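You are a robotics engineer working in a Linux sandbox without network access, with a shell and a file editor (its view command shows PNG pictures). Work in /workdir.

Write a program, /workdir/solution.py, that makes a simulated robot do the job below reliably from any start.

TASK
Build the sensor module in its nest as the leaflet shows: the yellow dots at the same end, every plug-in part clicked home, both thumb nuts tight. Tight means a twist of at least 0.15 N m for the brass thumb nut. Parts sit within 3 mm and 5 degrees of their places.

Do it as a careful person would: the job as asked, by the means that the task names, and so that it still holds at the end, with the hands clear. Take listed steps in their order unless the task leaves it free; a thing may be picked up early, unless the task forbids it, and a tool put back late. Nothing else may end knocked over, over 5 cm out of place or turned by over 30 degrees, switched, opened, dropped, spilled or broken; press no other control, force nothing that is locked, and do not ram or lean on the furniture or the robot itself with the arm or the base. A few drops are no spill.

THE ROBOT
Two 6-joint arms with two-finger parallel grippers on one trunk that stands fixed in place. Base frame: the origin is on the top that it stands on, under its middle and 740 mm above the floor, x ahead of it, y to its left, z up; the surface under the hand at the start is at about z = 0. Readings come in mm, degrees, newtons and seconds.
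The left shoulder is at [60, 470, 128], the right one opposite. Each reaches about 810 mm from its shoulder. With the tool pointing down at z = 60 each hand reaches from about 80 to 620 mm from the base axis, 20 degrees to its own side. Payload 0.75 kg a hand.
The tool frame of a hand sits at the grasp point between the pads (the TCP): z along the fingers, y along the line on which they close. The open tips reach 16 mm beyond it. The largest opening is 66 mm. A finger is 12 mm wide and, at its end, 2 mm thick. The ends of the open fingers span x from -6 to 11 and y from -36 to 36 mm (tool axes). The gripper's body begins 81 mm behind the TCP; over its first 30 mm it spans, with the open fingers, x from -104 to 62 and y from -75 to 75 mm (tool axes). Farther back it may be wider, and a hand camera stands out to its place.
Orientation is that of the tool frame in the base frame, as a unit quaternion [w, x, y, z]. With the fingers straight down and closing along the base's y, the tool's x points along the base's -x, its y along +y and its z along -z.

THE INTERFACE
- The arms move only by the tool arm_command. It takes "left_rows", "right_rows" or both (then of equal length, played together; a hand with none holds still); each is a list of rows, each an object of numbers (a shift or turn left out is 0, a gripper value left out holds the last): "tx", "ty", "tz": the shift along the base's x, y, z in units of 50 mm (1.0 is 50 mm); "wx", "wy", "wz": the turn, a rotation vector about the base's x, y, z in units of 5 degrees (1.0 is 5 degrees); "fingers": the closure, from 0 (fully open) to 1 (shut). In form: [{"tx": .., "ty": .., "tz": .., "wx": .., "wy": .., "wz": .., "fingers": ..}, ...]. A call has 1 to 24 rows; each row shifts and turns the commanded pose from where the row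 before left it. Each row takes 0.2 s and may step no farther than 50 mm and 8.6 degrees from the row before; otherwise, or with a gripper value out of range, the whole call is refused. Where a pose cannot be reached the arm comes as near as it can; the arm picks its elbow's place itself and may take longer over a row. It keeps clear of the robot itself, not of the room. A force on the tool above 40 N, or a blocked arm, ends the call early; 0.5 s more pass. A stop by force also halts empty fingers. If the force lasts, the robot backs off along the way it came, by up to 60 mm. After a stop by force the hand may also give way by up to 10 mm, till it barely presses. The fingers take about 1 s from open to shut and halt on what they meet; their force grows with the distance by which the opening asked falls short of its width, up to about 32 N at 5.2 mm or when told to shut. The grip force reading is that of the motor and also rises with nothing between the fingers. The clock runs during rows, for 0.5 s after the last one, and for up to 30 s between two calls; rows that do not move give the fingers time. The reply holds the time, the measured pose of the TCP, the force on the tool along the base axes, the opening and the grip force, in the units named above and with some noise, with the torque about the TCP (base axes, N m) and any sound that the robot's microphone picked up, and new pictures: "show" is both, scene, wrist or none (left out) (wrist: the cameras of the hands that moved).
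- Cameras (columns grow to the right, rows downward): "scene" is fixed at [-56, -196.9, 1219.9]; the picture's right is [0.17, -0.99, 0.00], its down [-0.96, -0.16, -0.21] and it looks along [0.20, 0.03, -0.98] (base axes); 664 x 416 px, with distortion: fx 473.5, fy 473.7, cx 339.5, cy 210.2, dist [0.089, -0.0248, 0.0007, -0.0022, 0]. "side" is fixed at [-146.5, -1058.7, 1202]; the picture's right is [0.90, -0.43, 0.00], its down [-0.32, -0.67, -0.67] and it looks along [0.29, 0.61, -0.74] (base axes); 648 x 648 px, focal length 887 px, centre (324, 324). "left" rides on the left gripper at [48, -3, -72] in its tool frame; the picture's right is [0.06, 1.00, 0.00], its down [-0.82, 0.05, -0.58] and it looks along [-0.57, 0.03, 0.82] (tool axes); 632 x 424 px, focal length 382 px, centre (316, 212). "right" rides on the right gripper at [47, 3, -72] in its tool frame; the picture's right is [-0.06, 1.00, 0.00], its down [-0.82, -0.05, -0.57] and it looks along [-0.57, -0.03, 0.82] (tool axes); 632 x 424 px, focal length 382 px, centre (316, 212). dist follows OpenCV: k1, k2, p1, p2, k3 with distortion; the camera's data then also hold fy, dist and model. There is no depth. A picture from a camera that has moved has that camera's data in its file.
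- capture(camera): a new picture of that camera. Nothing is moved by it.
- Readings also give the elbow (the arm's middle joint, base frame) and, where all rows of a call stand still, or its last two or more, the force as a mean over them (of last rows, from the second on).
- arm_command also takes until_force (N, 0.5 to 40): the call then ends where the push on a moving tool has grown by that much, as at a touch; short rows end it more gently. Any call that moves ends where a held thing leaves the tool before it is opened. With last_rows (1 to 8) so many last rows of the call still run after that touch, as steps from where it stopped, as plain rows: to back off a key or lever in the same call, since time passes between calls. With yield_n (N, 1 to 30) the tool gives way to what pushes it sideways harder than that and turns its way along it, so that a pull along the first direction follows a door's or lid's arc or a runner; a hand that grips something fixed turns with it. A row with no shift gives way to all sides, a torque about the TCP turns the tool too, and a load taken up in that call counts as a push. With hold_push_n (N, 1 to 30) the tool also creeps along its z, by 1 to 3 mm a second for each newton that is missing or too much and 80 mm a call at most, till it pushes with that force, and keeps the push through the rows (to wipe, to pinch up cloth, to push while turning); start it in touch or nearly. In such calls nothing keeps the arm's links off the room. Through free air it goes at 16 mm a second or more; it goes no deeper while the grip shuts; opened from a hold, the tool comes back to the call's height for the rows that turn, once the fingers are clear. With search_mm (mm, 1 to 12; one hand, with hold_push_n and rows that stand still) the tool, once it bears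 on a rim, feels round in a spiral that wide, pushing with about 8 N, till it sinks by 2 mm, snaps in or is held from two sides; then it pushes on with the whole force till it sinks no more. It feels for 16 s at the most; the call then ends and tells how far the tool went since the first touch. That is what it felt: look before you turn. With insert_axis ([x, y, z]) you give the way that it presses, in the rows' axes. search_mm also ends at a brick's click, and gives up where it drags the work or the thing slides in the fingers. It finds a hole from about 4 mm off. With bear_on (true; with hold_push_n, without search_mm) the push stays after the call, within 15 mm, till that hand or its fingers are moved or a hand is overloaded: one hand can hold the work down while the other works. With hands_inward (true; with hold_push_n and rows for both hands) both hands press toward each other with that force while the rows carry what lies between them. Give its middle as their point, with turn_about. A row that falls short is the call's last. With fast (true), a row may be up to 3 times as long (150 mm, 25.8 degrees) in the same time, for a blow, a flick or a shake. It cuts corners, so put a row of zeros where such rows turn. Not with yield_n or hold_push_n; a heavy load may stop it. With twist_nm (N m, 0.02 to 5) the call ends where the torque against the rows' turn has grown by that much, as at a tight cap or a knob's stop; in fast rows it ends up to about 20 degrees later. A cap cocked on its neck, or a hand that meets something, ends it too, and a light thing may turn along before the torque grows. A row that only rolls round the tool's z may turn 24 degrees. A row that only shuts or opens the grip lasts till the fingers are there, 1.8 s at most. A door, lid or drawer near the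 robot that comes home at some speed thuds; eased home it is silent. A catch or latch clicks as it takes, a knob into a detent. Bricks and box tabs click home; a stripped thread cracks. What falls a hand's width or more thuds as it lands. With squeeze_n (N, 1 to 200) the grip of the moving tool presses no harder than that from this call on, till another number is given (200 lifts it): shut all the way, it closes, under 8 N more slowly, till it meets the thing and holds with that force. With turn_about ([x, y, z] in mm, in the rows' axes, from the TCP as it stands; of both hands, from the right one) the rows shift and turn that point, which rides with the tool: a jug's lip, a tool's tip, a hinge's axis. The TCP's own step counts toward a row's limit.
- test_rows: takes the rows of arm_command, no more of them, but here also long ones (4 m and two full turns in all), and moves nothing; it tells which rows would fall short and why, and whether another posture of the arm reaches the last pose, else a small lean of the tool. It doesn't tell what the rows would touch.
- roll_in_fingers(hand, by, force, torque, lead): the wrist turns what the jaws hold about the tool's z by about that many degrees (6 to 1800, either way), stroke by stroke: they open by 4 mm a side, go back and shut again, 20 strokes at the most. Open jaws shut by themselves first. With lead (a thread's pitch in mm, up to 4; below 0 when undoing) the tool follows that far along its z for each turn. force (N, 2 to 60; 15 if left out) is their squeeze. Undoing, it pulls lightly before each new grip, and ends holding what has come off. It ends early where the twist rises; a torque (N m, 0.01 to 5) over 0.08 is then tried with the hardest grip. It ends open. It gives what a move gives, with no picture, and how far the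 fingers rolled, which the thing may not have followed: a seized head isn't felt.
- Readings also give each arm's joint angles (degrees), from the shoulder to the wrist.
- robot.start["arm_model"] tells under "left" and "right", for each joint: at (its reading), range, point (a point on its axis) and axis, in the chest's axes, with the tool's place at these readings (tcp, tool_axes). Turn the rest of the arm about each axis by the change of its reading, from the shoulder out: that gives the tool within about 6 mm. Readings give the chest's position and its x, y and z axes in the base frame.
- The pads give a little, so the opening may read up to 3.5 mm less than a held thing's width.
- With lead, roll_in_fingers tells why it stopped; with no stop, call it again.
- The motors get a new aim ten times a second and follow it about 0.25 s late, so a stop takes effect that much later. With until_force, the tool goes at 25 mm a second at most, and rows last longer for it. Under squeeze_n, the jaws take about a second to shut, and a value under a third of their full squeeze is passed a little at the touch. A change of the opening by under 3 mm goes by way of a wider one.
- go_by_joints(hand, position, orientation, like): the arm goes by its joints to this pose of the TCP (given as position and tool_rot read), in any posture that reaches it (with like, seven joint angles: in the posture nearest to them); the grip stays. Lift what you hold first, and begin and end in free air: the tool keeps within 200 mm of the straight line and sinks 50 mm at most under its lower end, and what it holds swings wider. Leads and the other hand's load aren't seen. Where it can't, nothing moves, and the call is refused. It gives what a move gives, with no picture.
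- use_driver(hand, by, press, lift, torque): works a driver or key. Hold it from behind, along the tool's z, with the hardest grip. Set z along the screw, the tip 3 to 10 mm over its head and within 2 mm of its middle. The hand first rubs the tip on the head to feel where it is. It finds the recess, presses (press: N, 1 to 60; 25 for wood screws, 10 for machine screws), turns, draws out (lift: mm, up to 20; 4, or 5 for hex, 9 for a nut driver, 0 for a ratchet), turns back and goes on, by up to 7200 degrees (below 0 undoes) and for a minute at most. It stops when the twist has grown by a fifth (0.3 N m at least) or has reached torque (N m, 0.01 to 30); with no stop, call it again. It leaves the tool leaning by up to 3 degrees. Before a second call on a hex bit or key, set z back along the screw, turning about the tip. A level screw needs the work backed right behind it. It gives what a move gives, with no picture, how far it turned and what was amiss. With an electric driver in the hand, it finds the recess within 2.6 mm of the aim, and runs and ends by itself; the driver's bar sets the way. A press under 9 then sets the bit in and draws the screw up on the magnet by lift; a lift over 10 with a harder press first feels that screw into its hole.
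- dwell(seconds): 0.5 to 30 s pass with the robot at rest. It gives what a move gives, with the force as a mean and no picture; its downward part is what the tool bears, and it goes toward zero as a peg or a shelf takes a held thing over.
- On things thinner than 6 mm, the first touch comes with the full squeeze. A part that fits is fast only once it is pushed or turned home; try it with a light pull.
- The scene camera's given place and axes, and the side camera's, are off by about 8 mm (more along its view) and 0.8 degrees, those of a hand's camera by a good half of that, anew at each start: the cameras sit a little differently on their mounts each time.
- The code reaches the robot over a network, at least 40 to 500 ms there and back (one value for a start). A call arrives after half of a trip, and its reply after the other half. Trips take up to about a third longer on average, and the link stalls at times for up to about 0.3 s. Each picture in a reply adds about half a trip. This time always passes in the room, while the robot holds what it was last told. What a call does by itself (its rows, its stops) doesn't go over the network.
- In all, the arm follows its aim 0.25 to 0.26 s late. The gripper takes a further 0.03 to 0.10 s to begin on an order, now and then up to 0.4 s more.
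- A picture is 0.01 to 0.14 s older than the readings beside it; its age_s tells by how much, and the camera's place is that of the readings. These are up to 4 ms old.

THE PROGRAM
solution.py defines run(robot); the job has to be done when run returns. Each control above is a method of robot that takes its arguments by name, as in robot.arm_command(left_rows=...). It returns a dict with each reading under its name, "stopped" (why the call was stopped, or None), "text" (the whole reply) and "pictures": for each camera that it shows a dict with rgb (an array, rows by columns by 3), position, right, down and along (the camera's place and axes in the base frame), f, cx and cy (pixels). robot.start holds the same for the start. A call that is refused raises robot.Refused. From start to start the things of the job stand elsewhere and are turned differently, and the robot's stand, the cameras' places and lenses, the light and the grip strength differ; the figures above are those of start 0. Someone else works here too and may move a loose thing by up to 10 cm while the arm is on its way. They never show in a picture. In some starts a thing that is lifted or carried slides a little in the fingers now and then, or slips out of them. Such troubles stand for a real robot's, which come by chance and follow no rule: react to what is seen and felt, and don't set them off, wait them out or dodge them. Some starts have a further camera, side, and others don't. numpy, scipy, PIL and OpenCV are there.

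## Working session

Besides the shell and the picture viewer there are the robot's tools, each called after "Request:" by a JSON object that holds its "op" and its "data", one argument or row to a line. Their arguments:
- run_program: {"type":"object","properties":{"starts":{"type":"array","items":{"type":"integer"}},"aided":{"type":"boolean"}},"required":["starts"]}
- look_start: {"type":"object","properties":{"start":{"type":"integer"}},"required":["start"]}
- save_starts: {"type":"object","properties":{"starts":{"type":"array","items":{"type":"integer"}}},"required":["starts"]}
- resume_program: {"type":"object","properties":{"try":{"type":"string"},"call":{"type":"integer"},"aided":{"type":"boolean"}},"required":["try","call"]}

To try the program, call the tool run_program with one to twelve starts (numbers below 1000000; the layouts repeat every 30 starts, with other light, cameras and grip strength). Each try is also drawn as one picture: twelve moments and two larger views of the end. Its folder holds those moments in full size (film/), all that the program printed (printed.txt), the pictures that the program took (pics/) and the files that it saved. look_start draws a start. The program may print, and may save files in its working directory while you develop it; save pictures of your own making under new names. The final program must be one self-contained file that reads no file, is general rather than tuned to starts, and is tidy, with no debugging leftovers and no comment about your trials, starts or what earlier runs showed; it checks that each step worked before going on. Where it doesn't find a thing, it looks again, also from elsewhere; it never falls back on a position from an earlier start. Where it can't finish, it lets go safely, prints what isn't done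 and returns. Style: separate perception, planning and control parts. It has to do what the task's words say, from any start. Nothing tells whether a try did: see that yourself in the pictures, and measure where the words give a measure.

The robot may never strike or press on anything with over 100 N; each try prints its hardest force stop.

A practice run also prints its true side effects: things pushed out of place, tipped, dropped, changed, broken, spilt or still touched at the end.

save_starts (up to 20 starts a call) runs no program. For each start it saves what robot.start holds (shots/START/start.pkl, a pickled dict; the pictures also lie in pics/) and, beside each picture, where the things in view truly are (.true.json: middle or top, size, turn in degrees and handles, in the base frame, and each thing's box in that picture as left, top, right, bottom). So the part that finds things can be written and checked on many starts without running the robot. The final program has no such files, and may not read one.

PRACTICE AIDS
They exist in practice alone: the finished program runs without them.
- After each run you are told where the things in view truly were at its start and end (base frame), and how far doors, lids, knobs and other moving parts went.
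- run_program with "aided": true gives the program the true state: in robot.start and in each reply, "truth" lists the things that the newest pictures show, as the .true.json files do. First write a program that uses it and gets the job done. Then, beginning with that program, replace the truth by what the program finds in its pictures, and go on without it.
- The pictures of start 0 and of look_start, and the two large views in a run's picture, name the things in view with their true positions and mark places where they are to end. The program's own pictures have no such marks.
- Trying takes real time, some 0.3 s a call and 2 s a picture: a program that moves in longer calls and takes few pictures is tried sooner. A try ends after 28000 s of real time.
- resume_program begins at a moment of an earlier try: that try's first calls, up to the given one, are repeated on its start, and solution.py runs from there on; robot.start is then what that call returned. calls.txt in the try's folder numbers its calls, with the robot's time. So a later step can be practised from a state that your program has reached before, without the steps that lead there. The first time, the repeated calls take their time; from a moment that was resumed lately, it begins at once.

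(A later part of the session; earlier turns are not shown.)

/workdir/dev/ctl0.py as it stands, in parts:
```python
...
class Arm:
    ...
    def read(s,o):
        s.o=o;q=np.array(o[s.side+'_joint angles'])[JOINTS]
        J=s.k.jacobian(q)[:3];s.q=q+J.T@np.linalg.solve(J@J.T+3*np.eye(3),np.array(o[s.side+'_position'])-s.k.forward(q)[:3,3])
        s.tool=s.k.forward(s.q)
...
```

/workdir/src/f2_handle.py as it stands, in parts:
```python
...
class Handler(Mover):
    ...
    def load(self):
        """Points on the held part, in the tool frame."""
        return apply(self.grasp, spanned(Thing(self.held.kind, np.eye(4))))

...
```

```bash
cd /workdir && for s in 122 212; do echo "=== $s"; sed -n '/===== spacer/,$p' runs/039_start$s/log.txt | grep -v "miss\|fit inspect\|follow" | sed -e 's/stopped in row/row/; s/(the readings are from after the stop); the commanded pose is now the measured one//; s/the commanded pose is now the measured one//' | cut -c1-170 | head -95; done
```

```text
=== 122
===== spacer t77 cpu15 real93 rss305
#29 t86.8 arm_co l r7  [208.6 185.8 161.3] w 66.0 F [  6. -15.   4.]  
  inspected spacer ('[235.7 206.1   8. ] tilt0.0 yaw-0.0', 0.1) was [236. 207.  15.] v002_inspect_spacer.jpg
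  TRUE [239.0, 208.0, 16.0] tilt 1 yaw 0.0 [9.0, 23.0]
#30 t94.7 arm_co l r11  [280.4 578.1 298.8] w 66.0 F [ 0. -0. -9.]  
#31 t100.5 arm_co r r24  [310.1 166.  151. ] w 0.0 F [ -8. -18.  -2.]  
#32 t102.2 arm_co r r3  [311.8 166.6  34.9] w 0.0 F [-1. -2.  4.]  
#33 t103.4 arm_co r r2  [312.1 166.5  27.5] w 0.0 F [1. 1. 5.]  
#34 t105.5 arm_co r r6  [312.6 164.6  26.5] w 0.0 F [-2. -5.  1.] row 6 (right hand): the force on the tool passed its limit at 40 N  stops so far: 1, the hardest at 40 N
SETBACK the right arm stopped: row 6 (right hand): the force on the tool passed its limit at 40 N 
#35 t106.8 arm_co r r1  [312.5 166.5  30. ] w 7.6 F [ 0. -0.  1.]  stops so far: 1, the hardest at 40 N
#36 t108.8 arm_co r r5  [312.1 164.7  77.1] w 7.9 F [-1. -0. -9.]  stops so far: 1, the hardest at 40 N
#37 t110.0 go_by_ r r0  [311.3 164.9  78. ] w 7.9 F [-3. -7. -3.]  stops so far: 1, the hardest at 40 N
#38 t116.0 arm_co r r24  [ 331.4 -539.3  291.8] w 7.9 F [13. -4.  7.]  stops so far: 1, the hardest at 40 N
#39 t117.3 arm_co r r2  [ 286.8 -575.6  300. ] w 7.9 F [11. -5.  6.]  stops so far: 1, the hardest at 40 N
#40 t120.5 arm_co l r11  [219.8 238.9 159.1] w 66.0 F [ 3. -2.  8.]  stops so far: 1, the hardest at 40 N
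  inspected spacer ('[236.3 204.7   8. ] tilt0.0 yaw-0.0', 0.1) was [236. 206.  15.] v004_inspect_spacer.jpg
  TRUE [239.0, 207.0, 16.0] tilt 1 yaw 0.0 [9.0, 23.0]
#41 t127.7 arm_co l r10  [282.  578.6 295.1] w 66.0 F [ -2.  -0. -10.]  stops so far: 1, the hardest at 40 N
#42 t133.6 arm_co r r24  [310.8 166.1 150.5] w 0.0 F [-2. -6. -0.]  stops so far: 1, the hardest at 40 N
#43 t135.1 arm_co r r3  [311.7 166.9  35.1] w 0.0 F [3. 2. 4.]  stops so far: 1, the hardest at 40 N
#44 t136.4 arm_co r r2  [311.9 166.4  27.1] w 0.0 F [1. 2. 5.]  stops so far: 1, the hardest at 40 N
#45 t137.8 arm_co r r2  [312.4 166.   26.1] w 0.0 F [-4. -7. -3.]  stops so far: 1, the hardest at 40 N
#46 t139.9 arm_co r r6  [311.8 165.1  25.9] w 0.0 F [ 5. 16. 23.]  stops so far: 1, the hardest at 40 N
#47 t143.6 arm_co l r14  [241.7 214.4  47.6] w 26.1 F [ 3. -2.  7.]  stops so far: 1, the hardest at 40 N
  fit refit spacer sup0.84 n60 [ 0.8 -0.7  0.6 -0.  -0.  -0. ] v005_refit_spacer.jpg
#48 t145.3 arm_co l r2  [243.  213.4  41.8] w 26.1 F [-4.  6.  2.]  stops so far: 1, the hardest at 40 N
#49 t146.6 arm_co l r2  [240.3 213.3  41.7] w 26.1 F [ -1.   2. -10.]  stops so far: 1, the hardest at 40 N
#50 t147.9 arm_co l r2  [241.3 211.6  30.3] w 26.1 F [ 4. -2.  7.]  stops so far: 1, the hardest at 40 N
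#51 t149.2 arm_co l r2  [239.5 212.7  30.1] w 26.1 F [10. -8. -4.]  stops so far: 1, the hardest at 40 N
#52 t150.7 arm_co l r1  [239.7 212.3  30.3] w 10.6 F [10. -8. -0.]  stops so far: 1, the hardest at 40 N
#53 t156.2 arm_co l r22  [239.2 211.2  30.8] w 10.6 F [ -2.  -1. -14.]  stops so far: 1, the hardest at 40 N
  PULL -7 [238.7 208.9  32.7] [3.6, 10.5, 26.6]
  TRUE [237.0, 205.0, 17.0] tilt 1 yaw 0.0 [9.0, 24.0]
  TRUE [239.0, 151.0, 25.0] tilt 0 yaw -90.0 [9.0, 40.0]
#54 t161.8 arm_co l r22  [239.1 210.9  31.2] w 10.6 F [  0.  -2. -15.]  stops so far: 1, the hardest at 40 N
  PULL -9 [238.6 208.6  33.1] [3.5, 7.7, 27.9]
  TRUE [237.0, 204.0, 17.0] tilt 1 yaw 0.0 [10.0, 24.0]
  TRUE [239.0, 151.0, 25.0] tilt 0 yaw -90.0 [9.0, 40.0]
#55 t167.3 arm_co l r22  [238.8 210.3  31.9] w 10.6 F [ -1.   2. -18.]  stops so far: 1, the hardest at 40 N
  PULL -11 [238.3 207.9  33.8] [1.9, 4.9, 29.0]
  TRUE [237.0, 204.0, 18.0] tilt 2 yaw 0.0 [10.0, 25.0]
  TRUE [239.0, 150.0, 25.0] tilt 0 yaw -89.0 [9.0, 40.0]
#56 t172.8 arm_co l r22  [238.8 210.   32.4] w 10.6 F [ -1.   2. -21.]  stops so far: 1, the hardest at 40 N
  PULL -11 [238.3 207.7  34.3] [1.2, 5.1, 29.7]
  TRUE [237.0, 203.0, 18.0] tilt 3 yaw 1.0 [11.0, 26.0]
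  TRUE [239.0, 149.0, 25.0] tilt 0 yaw -89.0 [9.0, 40.0]
#57 t178.3 arm_co l r22  [239.1 210.2  33.7] w 10.6 F [ -2.   9. -17.]  stops so far: 1, the hardest at 40 N
  PULL -13 [238.5 207.8  35.7] [1.3, 1.6, 31.3]
  TRUE [237.0, 203.0, 19.0] tilt 4 yaw 1.0 [11.0, 26.0]
  TRUE [238.0, 149.0, 25.0] tilt 0 yaw -89.0 [9.0, 40.0]
#58 t183.8 arm_co l r22  [239.5 210.8  34.9] w 10.6 F [  5.   3. -12.]  stops so far: 1, the hardest at 40 N
  PULL -13 [238.9 208.4  36.8] [0.3, 1.1, 30.8]
  TRUE [237.0, 202.0, 19.0] tilt 4 yaw 1.0 [11.0, 26.0]
  TRUE [238.0, 149.0, 24.0] tilt 0 yaw -90.0 [9.0, 40.0]
#59 t188.6 arm_co l r22  [239.8 204.5  45.5] w 0.0 F [-2.  1. -0.] row 19 (left hand): the held thing left the tool;  stops so far: 1, the hardest at 40 N stopped in row 
#60 t190.1 arm_co l r1  [239.9 204.7  45.4] w 7.9 F [-1.  2. -1.]  stops so far: 1, the hardest at 40 N
#61 t192.1 arm_co l r5  [238.4 206.5 112. ] w 7.9 F [  1.   1. -10.]  stops so far: 1, the hardest at 40 N
#62 t193.2 go_by_ l r0  [237.  208.9 111. ] w 7.9 F [ 2. -1. -5.]  stops so far: 1, the hardest at 40 N
#63 t196.5 arm_co l r12  [280.2 578.5 298.9] w 7.9 F [-1. -0. -9.]  stops so far: 1, the hardest at 40 N
#64 t202.3 arm_co r r24  [ 395.6 -436.3  360.9] w 0.0 F [16.  1. 11.]  stops so far: 1, the hardest at 40 N
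#65 t204.2 arm_co r r5  [ 297.8 -552.8  383.8] w 0.0 F [11. -4. 11.]  stops so far: 1, the hardest at 40 N
SETBACK the left arm stopped: row 19 (left hand): the held thing left the tool; 
#66 t206.4 arm_co l r1  [278.4 580.5 301.8] w 15.8 F [1. 1. 0.]  stops so far: 1, the hardest at 40 N
#67 t210.4 arm_co l r15  [238.7 234.6 154.2] w 65.7 F [ 1. -2.  7.]  stops so far: 1, the hardest at 40 N
  inspected spacer ('[234.8 198.3   8.1] tilt0.2 yaw-0.0', 0.11) was [237. 195.   7.] v007_inspect_spacer.jpg
  TRUE [237.0, 202.0, 18.0] tilt 5 yaw 1.0 [11.0, 26.0]
#68 t218.6 arm_co l r14  [279.8 577.9 299. ] w 65.7 F [-0. -0. -9.]  stops so far: 1, the hardest at 40 N
#69 t224.4 arm_co r r24  [321.  199.  239.9] w 0.0 F [-12. -27.  -6.]  stops so far: 1, the hardest at 40 N
#70 t226.0 arm_co r r3  [322.  200.1 117. ] w 0.0 F [2. 4. 5.]  stops so far: 1, the hardest at 40 N
#71 t227.3 arm_co r r2  [321.8 199.2 108.3] w 0.0 F [4. 7. 4.]  stops so far: 1, the hardest at 40 N
#72 t228.8 arm_co r r2  [321.3 195.8  98.6] w 0.0 F [4. 9. 4.]  stops so far: 1, the hardest at 40 N
#73 t230.9 arm_co r r6  [309.2 163.7  26.5] w 0.0 F [ 9. 22.  7.]  stops so far: 1, the hardest at 40 N
#74 t236.7 arm_co l r24  [301.3 270.5 152.6] w 25.7 F [ 9. -9.  3.]  stops so far: 1, the hardest at 40 N
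#75 t239.6 arm_co l r10  [229.9 201.8  52.2] w 25.7 F [ 2. -2.  8.]  stops so far: 1, the hardest at 40 N
  fit refit spacer sup0.73 n65 [ 0.8  0.5  0.8  0.  -0.1  0. ] v008_refit_spacer.jpg
#76 t241.2 arm_co l r2  [231.1 202.1  47.3] w 25.7 F [-0. -4.  8.]  stops so far: 1, the hardest at 40 N
#77 t242.6 arm_co l r2  [231.  202.6  46.4] w 25.7 F [ 1. -4.  8.]  stops so far: 1, the hardest at 40 N
#78 t243.9 arm_co l r2  [230.7 203.4  33.2] w 25.7 F [ 2. -3.  8.]  stops so far: 1, the hardest at 40 N
#79 t245.2 arm_co l r2  [230.3 202.3  32.3] w 25.7 F [-4.  5.  4.]  stops so far: 1, the hardest at 40 N
#80 t246.7 arm_co l r1  [229.8 202.5  31.5] w 10.9 F [-5.  9.  3.]  stops so far: 1, the hardest at 40 N
#81 t252.4 arm_co l r22  [229.9 202.3  32.1] w 10.6 F [ -1.   3. -11.]  stops so far: 1, the hardest at 40 N
  PULL -7 [228.9 202.4  32.3] [1.8, 3.2, 7.6]
  TRUE [237.0, 201.0, 19.0] tilt 4 yaw 1.0 [12.0, 26.0]
  TRUE [239.0, 147.0, 25.0] tilt 0 yaw -89.0 [9.0, 40.0]
#82 t257.9 arm_co l r22  [231.6 201.3  34.1] w 10.9 F [ -1.   1. -16.]  stops so far: 1, the hardest at 40 N
  PULL -9 [230.6 201.4  34.3] [0.6, 1.5, 8.3]
  TRUE [238.0, 200.0, 19.0] tilt 5 yaw 1.0 [12.0, 27.0]
  TRUE [240.0, 147.0, 25.0] tilt 0 yaw -89.0 [9.0, 40.0]
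#83 t263.4 arm_co l r22  [233.9 199.4  40.7] w 10.6 F [-1. -0. -7.]  stops so far: 1, the hardest at 40 N
  PULL -11 [232.9 199.5  40.9] [2.1, 3.2, 6.9]
  TRUE [240.0, 198.0, 25.0] tilt 12 yaw 5.0 [17.0, 34.0]
  TRUE [241.0, 146.0, 25.0] tilt 0 yaw -89.0 [9.0, 40.0]
#84 t268.9 arm_co l r22  [234.4 195.2  50.2] w 10.6 F [ 2.  0. -9.]  stops so far: 1, the hardest at 40 N
  PULL -11 [233.4 195.3  50.3] [1.1, 1.8, 6.8]
=== 212
===== spacer t68 cpu15 real90 rss304
#29 t77.3 arm_co l r7  [209.7 187.  156.4] w 65.9 F [  6. -14.   4.]  
  inspected spacer ('[236.7 207.2   8. ] tilt0.0 yaw-0.0', 0.09) was [236. 206.  15.] v002_inspect_spacer.jpg
  TRUE [239.0, 208.0, 16.0] tilt 1 yaw 0.0 [9.0, 23.0]
#30 t84.1 arm_co l r11  [279.3 578.2 298.4] w 65.9 F [-1. -0. -9.]  
#31 t89.8 arm_co r r24  [311.4 168.3 151.5] w 0.0 F [ -6. -13.  -1.]  
#32 t91.0 arm_co r r3  [312.7 168.3  36.7] w 0.0 F [1. 3. 5.]  
#33 t92.1 arm_co r r2  [313.8 167.4  28.3] w 0.0 F [2. 4. 6.]  
#34 t93.8 arm_co r r6  [313.8 164.8  26.7] w 0.0 F [ -7. -11.   0.] row 6 (right hand): the force on the tool passed its limit at 40 N  stops so far: 1, the hardest at 40
SETBACK the right arm stopped: row 6 (right hand): the force on the tool passed its limit at 40 N 
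#35 t94.8 arm_co r r1  [313.7 166.8  30. ] w 7.6 F [2. 5. 1.]  stops so far: 1, the hardest at 40 N
#36 t96.5 arm_co r r5  [314.3 165.6  77.5] w 8.1 F [ 0.  0. -8.]  stops so far: 1, the hardest at 40 N
#37 t97.3 go_by_ r r0  [314.8 165.9  78.6] w 8.1 F [ 0.  2. -1.]  stops so far: 1, the hardest at 40 N
#38 t102.9 arm_co r r24  [ 332.1 -538.9  291.7] w 8.1 F [12. -2.  6.]  stops so far: 1, the hardest at 40 N
#39 t104.0 arm_co r r2  [ 286.  -573.9  299.1] w 8.1 F [12. -5.  6.]  stops so far: 1, the hardest at 40 N
#40 t106.8 arm_co l r11  [222.4 238.6 154.3] w 65.9 F [ 2. -2.  8.]  stops so far: 1, the hardest at 40 N
  inspected spacer ('[236.9 205.9   8. ] tilt0.0 yaw-0.0', 0.1) was [237. 207.  15.] v004_inspect_spacer.jpg
  TRUE [239.0, 208.0, 16.0] tilt 1 yaw 0.0 [9.0, 23.0]
#41 t113.7 arm_co l r10  [280.2 579.2 296.2] w 65.9 F [ -1.  -1. -10.]  stops so far: 1, the hardest at 40 N
#42 t119.3 arm_co r r24  [312.6 166.  152.5] w 0.0 F [ -9. -19.  -2.]  stops so far: 1, the hardest at 40 N
#43 t120.5 arm_co r r3  [314.9 165.7  35.6] w 0.0 F [2. 3. 6.]  stops so far: 1, the hardest at 40 N
#44 t121.6 arm_co r r2  [314.8 165.2  25.9] w 0.0 F [ -6. -11.   6.]  stops so far: 1, the hardest at 40 N
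#45 t122.6 arm_co r r2  [314.  167.3  28.1] w 0.0 F [-3. -6. -2.]  stops so far: 1, the hardest at 40 N
#46 t124.5 arm_co r r6  [313.6 164.8  26.6] w 0.0 F [ -6. -11.   0.] row 6 (right hand): the force on the tool passed its limit at 40 N  stops so far: 2, the hardest at 4
SETBACK the right arm stopped: row 6 (right hand): the force on the tool passed its limit at 40 N 
#47 t125.5 arm_co r r1  [313.7 166.7  29.9] w 7.3 F [-2. -3. -0.]  stops so far: 2, the hardest at 40 N
#48 t127.2 arm_co r r5  [312.8 164.4  77.9] w 8.1 F [-0.  0. -8.]  stops so far: 2, the hardest at 40 N
#49 t128.1 go_by_ r r0  [313.3 164.9  79.2] w 8.1 F [-1. -1. -3.]  stops so far: 2, the hardest at 40 N
#50 t133.7 arm_co r r24  [ 330.7 -540.8  291.8] w 8.1 F [14. -3.  5.]  stops so far: 2, the hardest at 40 N
#51 t134.7 arm_co r r2  [ 286.2 -575.5  300.1] w 8.1 F [12. -5.  7.]  stops so far: 2, the hardest at 40 N
#52 t137.6 arm_co l r11  [223.4 237.9 151.9] w 65.9 F [ 2. -1.  7.]  stops so far: 2, the hardest at 40 N
  inspected spacer ('[236.6 205.    8. ] tilt0.0 yaw-0.0', 0.1) was [237. 206.  15.] v006_inspect_spacer.jpg
  TRUE [239.0, 207.0, 16.0] tilt 1 yaw 0.0 [9.0, 23.0]
#53 t143.2 arm_co l r10  [283.5 578.6 290.7] w 65.9 F [ -1.   0. -10.]  stops so far: 2, the hardest at 40 N
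#54 t148.8 arm_co r r24  [309.7 164.3 150.9] w 0.0 F [ -6. -13.  -1.]  stops so far: 2, the hardest at 40 N
#55 t150.0 arm_co r r3  [310.3 164.2  34.6] w 0.0 F [1. 3. 5.]  stops so far: 2, the hardest at 40 N
#56 t151.0 arm_co r r2  [312.3 163.7  26. ] w 0.0 F [-10. -18.   4.]  stops so far: 2, the hardest at 40 N
#57 t152.1 arm_co r r2  [314.3 165.5  26.5] w 0.0 F [-10. -19.   4.]  stops so far: 2, the hardest at 40 N
#58 t153.9 arm_co r r6  [314.9 164.9  26.1] w 0.0 F [ 3. 12. 24.]  stops so far: 2, the hardest at 40 N
#59 t159.5 arm_co l r24  [303.2 276.  147.3] w 25.9 F [ 8. -8.  4.]  stops so far: 2, the hardest at 40 N
#60 t162.1 arm_co l r10  [234.7 210.9  46.1] w 25.9 F [ 2. -2.  7.]  stops so far: 2, the hardest at 40 N
  fit refit spacer sup0.87 n68 [ 0.3  0.3  0.3 -0.1  0.1 -0. ] v007_refit_spacer.jpg
#61 t163.3 arm_co l r2  [234.2 208.2  42. ] w 25.9 F [-2.  4.  2.]  stops so far: 2, the hardest at 40 N
#62 t164.5 arm_co l r2  [233.9 208.9  42.4] w 25.9 F [ -1.  -1. -10.]  stops so far: 2, the hardest at 40 N
#63 t165.6 arm_co l r2  [233.  208.   43.5] w 25.9 F [ -1.   2. -10.]  stops so far: 2, the hardest at 40 N
#64 t166.7 arm_co l r2  [235.2 205.9  32.1] w 25.9 F [-2. -1.  7.]  stops so far: 2, the hardest at 40 N
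#65 t167.7 arm_co l r2  [233.7 205.6  31.6] w 25.9 F [ 0.  0. -9.]  stops so far: 2, the hardest at 40 N
#66 t168.8 arm_co l r2  [234.5 206.1  32. ] w 25.9 F [ -1.  -2. -10.]  stops so far: 2, the hardest at 40 N
#67 t170.0 arm_co l r2  [232.6 207.3  32.5] w 25.9 F [  1.   2. -10.]  stops so far: 2, the hardest at 40 N
#68 t171.0 arm_co l r1  [232.4 207.1  33. ] w 10.5 F [ 1.  3. -6.]  stops so far: 2, the hardest at 40 N
#69 t176.2 arm_co l r22  [232.4 207.   33.3] w 10.5 F [ -2.  -0. -16.]  stops so far: 2, the hardest at 40 N
  PULL -7 [231.3 208.   33. ] [2.5, 6.9, 28.0]
  TRUE [238.0, 206.0, 17.0] tilt 1 yaw 0.0 [9.0, 24.0]
  TRUE [239.0, 152.0, 25.0] tilt 0 yaw -90.0 [9.0, 40.0]
#70 t181.3 arm_co l r22  [232.4 206.8  33.8] w 10.8 F [ -2.  -3. -15.]  stops so far: 2, the hardest at 40 N
  PULL -9 [231.3 207.8  33.5] [2.1, 4.8, 28.7]
  TRUE [238.0, 205.0, 17.0] tilt 2 yaw 0.0 [10.0, 24.0]
  TRUE [239.0, 152.0, 25.0] tilt 0 yaw -90.0 [9.0, 40.0]
#71 t186.4 arm_co l r22  [232.4 206.5  34.7] w 10.8 F [ -1.  -4. -12.]  stops so far: 2, the hardest at 40 N
  PULL -11 [231.3 207.5  34.3] [2.7, 4.3, 28.4]
  TRUE [238.0, 205.0, 18.0] tilt 2 yaw 0.0 [10.0, 25.0]
  TRUE [239.0, 152.0, 25.0] tilt 0 yaw -90.0 [9.0, 40.0]
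#72 t191.6 arm_co l r22  [232.8 206.5  35.2] w 10.8 F [ -1.  -1. -20.]  stops so far: 2, the hardest at 40 N
  PULL -11 [231.7 207.5  34.9] [2.7, 3.2, 29.2]
  TRUE [238.0, 205.0, 18.0] tilt 3 yaw 0.0 [11.0, 25.0]
  TRUE [239.0, 151.0, 25.0] tilt 0 yaw -90.0 [9.0, 40.0]
#73 t196.7 arm_co l r22  [233.1 206.4  36. ] w 10.8 F [ -5.  -2. -20.]  stops so far: 2, the hardest at 40 N
  PULL -13 [231.9 207.4  35.7] [0.7, 2.6, 29.0]
  TRUE [239.0, 205.0, 19.0] tilt 5 yaw 0.0 [11.0, 26.0]
  TRUE [239.0, 151.0, 25.0] tilt 0 yaw -90.0 [9.0, 40.0]
#74 t201.8 arm_co l r22  [233.8 205.8  38.2] w 10.8 F [ -4.   1. -13.]  stops so far: 2, the hardest at 40 N
  PULL -13 [232.6 206.8  37.9] [1.8, 3.7, 29.1]
  TRUE [239.0, 204.0, 19.0] tilt 4 yaw 0.0 [11.0, 26.0]
  TRUE [239.0, 151.0, 25.0] tilt 0 yaw -89.0 [9.0, 40.0]
#75 t204.6 arm_co l r22  [237.7 202.4  48.1] w 0.0 F [ 1.  1. -1.] row 11 (left hand): the held thing left the tool;  stops so far: 2, the hardest at 40 N stopped in row 
#76 t205.7 arm_co l r1  [238.1 202.6  48.2] w 8.1 F [ 1.  0. -1.]  stops so far: 2, the hardest at 40 N
#77 t207.4 arm_co l r5  [237.1 203.8 114.3] w 8.1 F [ 1.  1. -9.]  stops so far: 2, the hardest at 40 N
#78 t208.3 go_by_ l r0  [231.9 204.1 117.3] w 8.1 F [-1.  2. -9.]  stops so far: 2, the hardest at 40 N
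#79 t213.8 arm_co l r24  [334.4 493.8 246.1] w 8.1 F [-12.  -1. -10.]  stops so far: 2, the hardest at 40 N
#80 t216.2 arm_co l r8  [279.5 579.  299.5] w 8.1 F [-7. -4. -9.]  stops so far: 2, the hardest at 40 N
#81 t222.0 arm_co r r24  [ 399.  -436.8  359.6] w 0.0 F [17.  2. 11.]  stops so far: 2, the hardest at 40 N
#82 t223.6 arm_co r r5  [ 300.7 -550.5  383.7] w 0.0 F [13. -5. 11.]  stops so far: 2, the hardest at 40 N
SETBACK the left arm stopped: row 11 (left hand): the held thing left the tool; 
#83 t225.1 arm_co l r1  [279.8 579.7 300.7] w 15.9 F [1. 1. 2.]  stops so far: 2, the hardest at 40 N
#84 t228.8 arm_co l r15  [245.5 236.5 148.1] w 65.6 F [ 2. -2.  8.]  stops so far: 2, the hardest at 40 N
  inspected spacer ('[236.9 201.1   8.1] tilt0.0 yaw-0.0', 0.09) was [242. 199.   7.] v009_inspect_spacer.jpg
  TRUE [239.0, 205.0, 19.0] tilt 1 yaw 0.0 [12.0, 26.0]
SETBACK the spacer is wedged, and there is no room to hold the tray down
#85 t235.6 arm_co l r2  [239.5 240.8 154.7] w 65.6 F [ 0.  2. -9.]  stops so far: 2, the hardest at 40 N
  inspected spacer ('[237.  201.1   8.1] tilt0.0 yaw-0.0', 0.09) was [237. 201.  15.] v011_inspect_spacer.jpg
  TRUE [239.0, 205.0, 19.0] tilt 1 yaw 0.0 [12.0, 26.0]
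SETBACK the spacer is wedged, and there is no room to hold the tray down
#86 t240.5 arm_co l r2  [239.4 239.5 156.4] w 65.6 F [-4.  7. -4.]  stops so far: 2, the hardest at 40 N
  inspected spacer ('[236.7 201.    8.1] tilt0.0 yaw-0.0', 0.09) was [237. 201.  15.] v013_inspect_spacer.jpg
  TRUE [239.0, 205.0, 19.0] tilt 1 yaw 0.0 [12.0, 26.0]
```

```bash
cd /workdir && sed -n '/^#84 /,$p' runs/039_start122/log.txt | grep -v "miss\|fit inspect" | sed -e 's/stopped in row/row/; s/(the readings are from after the stop); the commanded pose is now the measured one//; s/the commanded pose is now the measured one//; s/stops so far.*//' | cut -c1-150 | head -42
python3 - <<'P'
import pickle,glob,re,os
# the idle arm's reading round each stop of the other
for run in ['039_start122']+[os.path.basename(d) for d in sorted(glob.glob('runs/036*'))]:
    L=open(f'runs/{run}/log.txt').read().split('\n')
    have=sorted(int(f[:-4]) for f in os.listdir(f'runs/{run}/shots') if f.endswith('.pkl'))
    for l in L:
        m=re.match(r'#(\d+) t\S+ arm_co (\w) .*(measured one|torque grew)',l)
        if m:
            n=int(m[1]);o='left' if m[2]=='r' else 'right'
            a=[k for k in have if k<n][-1:];b=[k for k in have if k>n][:1]
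            P=[pickle.load(open(f'runs/{run}/shots/{k}.pkl','rb'))[o+'_position'] for k in a+b]
            if 'torque' not in m[3] or run.endswith('60'): print(run,n,m[2],m[3],a,b,P)
P
```

```text
#84 t268.9 arm_co l r22  [234.4 195.2  50.2] w 10.6 F [ 2.  0. -9.]  
  PULL -11 [233.4 195.3  50.3] [1.1, 1.8, 6.8]
  TRUE [241.0, 194.0, 34.0] tilt 12 yaw 5.0 [26.0, 43.0]
  TRUE [241.0, 146.0, 25.0] tilt 0 yaw -89.0 [9.0, 40.0]
#85 t270.7 arm_co l r3  [230.  203.8  61.2] w 10.6 F [ -2.   0. -11.]  
  follow l0.55 MOVED [-4.  3.  0.]
  fit hand spacer sup0.52 n97 [ 0.1  0.  -0.4 -0.1 -0.2 -0. ] v009_hand_spacer.jpg
#86 t277.8 arm_co l r24  [326.6 602.8 230.5] w 10.6 F [-5. -2. -3.]  
#87 t281.4 arm_co l r14  [279.  579.7 297.9] w 10.6 F [-0. -1. -9.]  
#88 t287.4 arm_co r r24  [ 408.  -406.8  356.3] w 0.0 F [18.  3. 12.]  
#89 t289.4 arm_co r r6  [ 297.7 -552.4  384.2] w 0.0 F [12. -5. 12.]  
  plan left 0 20 [ 84. -88.   0.] tilt0.0 yaw0.0 cost8.2+0.6 open26,26 tilt20,20 cpu1.7
#90 t297.0 arm_co l r24  [ 91.2 -85.9 127.1] w 10.6 F [-5. 32. -7.]  
#91 t298.8 arm_co l r4  [ 90.7 -86.   46. ] w 10.6 F [  5. -34.   1.]  
#92 t300.3 arm_co l r2  [ 90.8 -86.4  27.8] w 10.6 F [ 2. -8.  6.]  
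#93 t301.6 arm_co l r2  [ 90.9 -86.1  26.1] w 10.6 F [-6. 30. -2.]  
#94 t302.9 arm_co l r2  [ 91.3 -87.6  23. ] w 10.6 F [ 1. -8.  6.]  
#95 t304.6 arm_co l r1  [ 91.3 -87.6  22.8] w 25.4 F [-2.  9. -1.]  
#96 t306.8 arm_co l r6  [ 91.2 -85.2  49.4] w 25.4 F [-2.  4. -8.]  
  plan left 0 0 final cost0.0+2.5 open26,26 tilt0,0 cpu0.2
#97 t312.3 arm_co l r18  [ 87.6 -92.4  38.4] w 25.4 F [ 1. -9.  6.]  
  fit refit spacer sup0.73 n91 [-3.7  0.3  0.1  0.1 -0.  -0. ] v010_refit_spacer.jpg
#98 t313.9 arm_co l r2  [ 83.6 -92.6  34.5] w 25.4 F [  2. -32.   1.]  
#99 t315.1 arm_co l r2  [ 83.  -92.1  32.5] w 25.4 F [  3. -34.  -0.]  
#100 t316.4 arm_co l r2  [ 84.5 -91.1  18.7] w 25.4 F [ 2. -7.  6.]  
#101 t317.8 arm_co l r2  [ 83.  -90.8  17.3] w 25.4 F [0. 1. 3.]  
#102 t319.1 arm_co l r1  [ 82.9 -91.5  20. ] w 10.6 F [-1.  4. -1.] row 1 (left hand): the force on the tool passed its limit at 40 N  
SETBACK the left arm stopped: row 1 (left hand): the force on the tool passed its limit at 40 N 
#103 t321.1 arm_co l r1  [ 82.9 -91.6  20.1] w 18.5 F [ 1.  5. -0.]  
#104 t323.0 arm_co l r5  [ 83.  -92.3  83. ] w 18.5 F [-1. 13. -8.]  
#105 t324.3 go_by_ l r0  [ 83.1 -92.8  84. ] w 18.5 F [ 0. -0. -1.]  
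#106 t330.1 arm_co l r24  [345.6 533.3 296.8] w 18.5 F [15.  3.  9.]  
#107 t331.6 arm_co l r3  [279.7 579.  300.8] w 18.5 F [12.  5.  8.]  
#108 t336.0 arm_co r r17  [ 71.5 -86.  231.3] w 66.0 F [1. 0. 7.]  
  inspected spacer ('[ 80.7 -90.7   0. ] tilt0.0 yaw-0.0', 0.08) was [ 80. -88.   7.] v011_inspect_spacer.jpg
  TRUE [84.0, -89.0, 7.0] tilt 0 yaw -153.0 [0.0, 14.0]
  plan right 0 0 final cost0.0+2.5 open26,26 tilt0,0 cpu0.2
#109 t340.1 arm_co r r11  [ 93.9 -62.2 122. ] w 26.1 F [0. 2. 6.]  
  fit refit spacer sup0.75 n50 [ 0.5 -0.8  0.1  0.   0.  -0. ] v012_refit_spacer.jpg
#110 t341.7 arm_co r r2  [ 93.6 -63.1 116.9] w 26.1 F [-0.  1.  7.]  
#111 t343.0 arm_co r r2  [ 91.7 -63.6 112.7] w 26.1 F [2. 2. 6.]  
#112 t344.2 arm_co r r2  [ 88.6 -66.6  94. ] w 26.1 F [0. 2. 6.]  
039_start122 34 r measured one [29] [40] [[208.6, 185.8, 161.3], [219.8, 238.9, 159.1]]
039_start122 59 l measured one [58] [67] [[310.3, 160.9, 26.0], [295.7, -553.1, 383.9]]
039_start122 102 l measured one [97] [108] [[294.2, -552.4, 384.3], [71.5, -86.0, 231.3]]
036_start60 136 r measured one [135] [140] [[276.0, 578.7, 303.9], [275.9, 578.8, 303.5]]
036_start60 439 l measured one [416] [445] [[282.2, -572.0, 306.2], [281.4, -571.7, 307.6]]
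036_start60 450 l measured one [445] [456] [[281.4, -571.7, 307.6], [281.4, -571.6, 307.6]]
036_start60 513 r measured one [489] [519] [[277.4, 579.9, 303.8], [276.6, 579.4, 304.6]]
036_start60 525 r measured one [519] [] [[276.6, 579.4, 304.6]]
036_start61 438 l measured one [414] [444] [[285.1, -575.5, 300.0], [281.6, -574.1, 303.1]]
036_start61 449 l measured one [444] [455] [[281.6, -574.1, 303.1], [281.5, -574.0, 303.1]]
036_start61 513 r measured one [490] [519] [[277.7, 576.4, 300.9], [276.5, 576.0, 302.7]]
036_start61 525 r measured one [519] [] [[276.5, 576.0, 302.7]]
036_start63 404 l measured one [379] [410] [[275.8, -570.9, 303.8], [274.9, -570.4, 305.0]]
036_start63 414 l measured one [410] [420] [[274.9, -570.4, 305.0], [274.9, -570.3, 305.0]]
036_start63 474 r measured one [451] [480] [[277.0, 569.1, 303.0], [275.7, 568.5, 304.6]]
036_start63 484 r measured one [480] [] [[275.7, 568.5, 304.6]]
036_start64 378 l measured one [354] [384] [[274.3, -572.8, 305.9], [272.9, -572.3, 307.2]]
036_start64 390 l measured one [384] [396] [[272.9, -572.3, 307.2], [272.9, -572.3, 307.2]]
036_start64 438 r measured one [417] [442] [[278.8, 574.9, 301.4], [275.0, 574.3, 304.2]]
036_start64 448 r measured one [442] [454] [[275.0, 574.3, 304.2], [275.2, 574.0, 304.4]]
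036_start64 459 r measured one [454] [] [[275.2, 574.0, 304.4]]
036_start65 427 l measured one [405] [431] [[268.6, -572.4, 301.9], [267.5, -572.1, 303.4]]
036_start65 437 l measured one [431] [443] [[267.5, -572.1, 303.4], [267.5, -572.1, 303.4]]
036_start65 449 l measured one [443] [455] [[267.5, -572.1, 303.4], [267.5, -572.1, 303.4]]
036_start65 513 r measured one [489] [519] [[273.8, 573.5, 302.8], [270.1, 572.2, 305.7]]
036_start65 525 r measured one [519] [] [[270.1, 572.2, 305.7]]
036_start66 407 l measured one [384] [413] [[277.5, -573.1, 303.2], [276.1, -573.2, 304.3]]
036_start66 418 l measured one [413] [424] [[276.1, -573.2, 304.3], [276.1, -573.1, 304.3]]
036_start66 446 r measured one [445] [450] [[277.4, 579.8, 300.2], [276.9, 580.0, 300.2]]
036_start66 549 r measured one [526] [555] [[280.1, 579.7, 303.7], [279.1, 579.3, 305.7]]
036_start66 560 r measured one [555] [] [[279.1, 579.3, 305.7]]
036_start69 341 l measured one [319] [345] [[276.0, -572.0, 302.4], [274.6, -572.4, 303.8]]
036_start69 349 l measured one [345] [355] [[274.6, -572.4, 303.8], [274.6, -572.4, 303.9]]
036_start69 359 l measured one [355] [365] [[274.6, -572.4, 303.9], [274.6, -572.4, 303.9]]
036_start69 424 r measured one [400] [430] [[270.1, 572.7, 303.6], [268.6, 572.8, 305.0]]
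036_start69 435 r measured one [430] [] [[268.6, 572.8, 305.0]]
036_start70 350 r measured one [349] [354] [[277.7, 568.3, 302.2], [277.6, 568.2, 302.3]]
036_start70 428 l measured one [403] [434] [[277.3, -571.4, 304.0], [276.4, -571.0, 305.0]]
036_start70 440 l measured one [434] [446] [[276.4, -571.0, 305.0], [276.4, -571.0, 305.0]]
036_start70 505 r measured one [481] [511] [[277.3, 566.1, 302.2], [276.1, 565.3, 303.7]]
036_start70 516 r measured one [511] [] [[276.1, 565.3, 303.7]]
036_start71 353 l measured one [331] [357] [[271.6, -579.9, 302.8], [270.5, -579.3, 304.4]]
036_start71 362 l measured one [357] [368] [[270.5, -579.3, 304.4], [270.5, -579.3, 304.5]]
036_start71 372 l measured one [368] [378] [[270.5, -579.3, 304.5], [270.5, -579.3, 304.5]]
036_start71 433 r measured one [410] [439] [[282.1, 574.6, 300.3], [281.0, 574.4, 301.6]]
036_start71 444 r measured one [439] [] [[281.0, 574.4, 301.6]]
036_start72 369 l measured one [345] [375] [[273.5, -573.2, 301.0], [272.3, -572.7, 302.7]]
036_start72 380 l measured one [375] [386] [[272.3, -572.7, 302.7], [272.3, -572.7, 302.7]]
036_start72 450 r measured one [426] [456] [[269.9, 573.9, 299.9], [269.1, 573.6, 301.0]]
036_start72 462 r measured one [456] [] [[269.1, 573.6, 301.0]]
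036_start76 364 l measured one [340] [370] [[272.6, -571.1, 300.1], [271.5, -570.7, 301.9]]
036_start76 376 l measured one [370] [382] [[271.5, -570.7, 301.9], [271.5, -570.7, 301.9]]
036_start76 439 r measured one [415] [445] [[271.8, 576.6, 301.4], [270.8, 576.2, 303.0]]
036_start76 450 r measured one [445] [] [[270.8, 576.2, 303.0]]
036_start98 430 l measured one [407] [436] [[275.2, -577.6, 301.4], [274.4, -577.2, 302.4]]
036_start98 442 l measured one [436] [448] [[274.4, -577.2, 302.4], [274.4, -577.1, 302.4]]
036_start98 497 r measured one [473] [503] [[282.0, 570.5, 302.1], [278.3, 569.5, 304.2]]
036_start98 507 r measured one [503] [] [[278.3, 569.5, 304.2]]
```

```bash
cd /workdir; wc -l src/*; cat mk.sh; cat dev/cfg.py
```

```text
   100 src/a_geometry.py
   122 src/b1_solid.py
   158 src/b2_models.py
   215 src/c1_fit.py
    99 src/c2_hand.py
   113 src/c3_layout.py
    38 src/c4_calibration.py
   184 src/c5_parts.py
    62 src/c5b_held.py
    75 src/c6_bench.py
    84 src/d1_kinematics.py
   152 src/d2_clearance.py
   286 src/d3_grasps.py
   164 src/e1_arm.py
   195 src/f1_look.py
   171 src/f2_handle.py
   207 src/f3_fit.py
    99 src/g_job.py
  2524 total
#!/bin/bash
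cd /workdir; python3 - "$@" <<'P'
import sys,glob
parts=[open(f).read().rstrip('\n') for f in sorted(glob.glob('src/*.py'))+sys.argv[1:]]
open('solution.py','w').write('\n\n\n'.join(parts)+'\n')
compile(open('solution.py').read(),'s','exec')
P
RESUME={}
STEPS=lambda s,S:s[:1]
LIMIT=8
SKIP=8
def AFTER(m,S):
    fd=Job.find
    def find(s,kind,awkward=()):
        for t in s.bench.of_kind('spacer'):
            if norm(t.middle[:2]-[239,208])>30: t.doubt=30
        return fd(s,kind,awkward)
    Job.find=find
```

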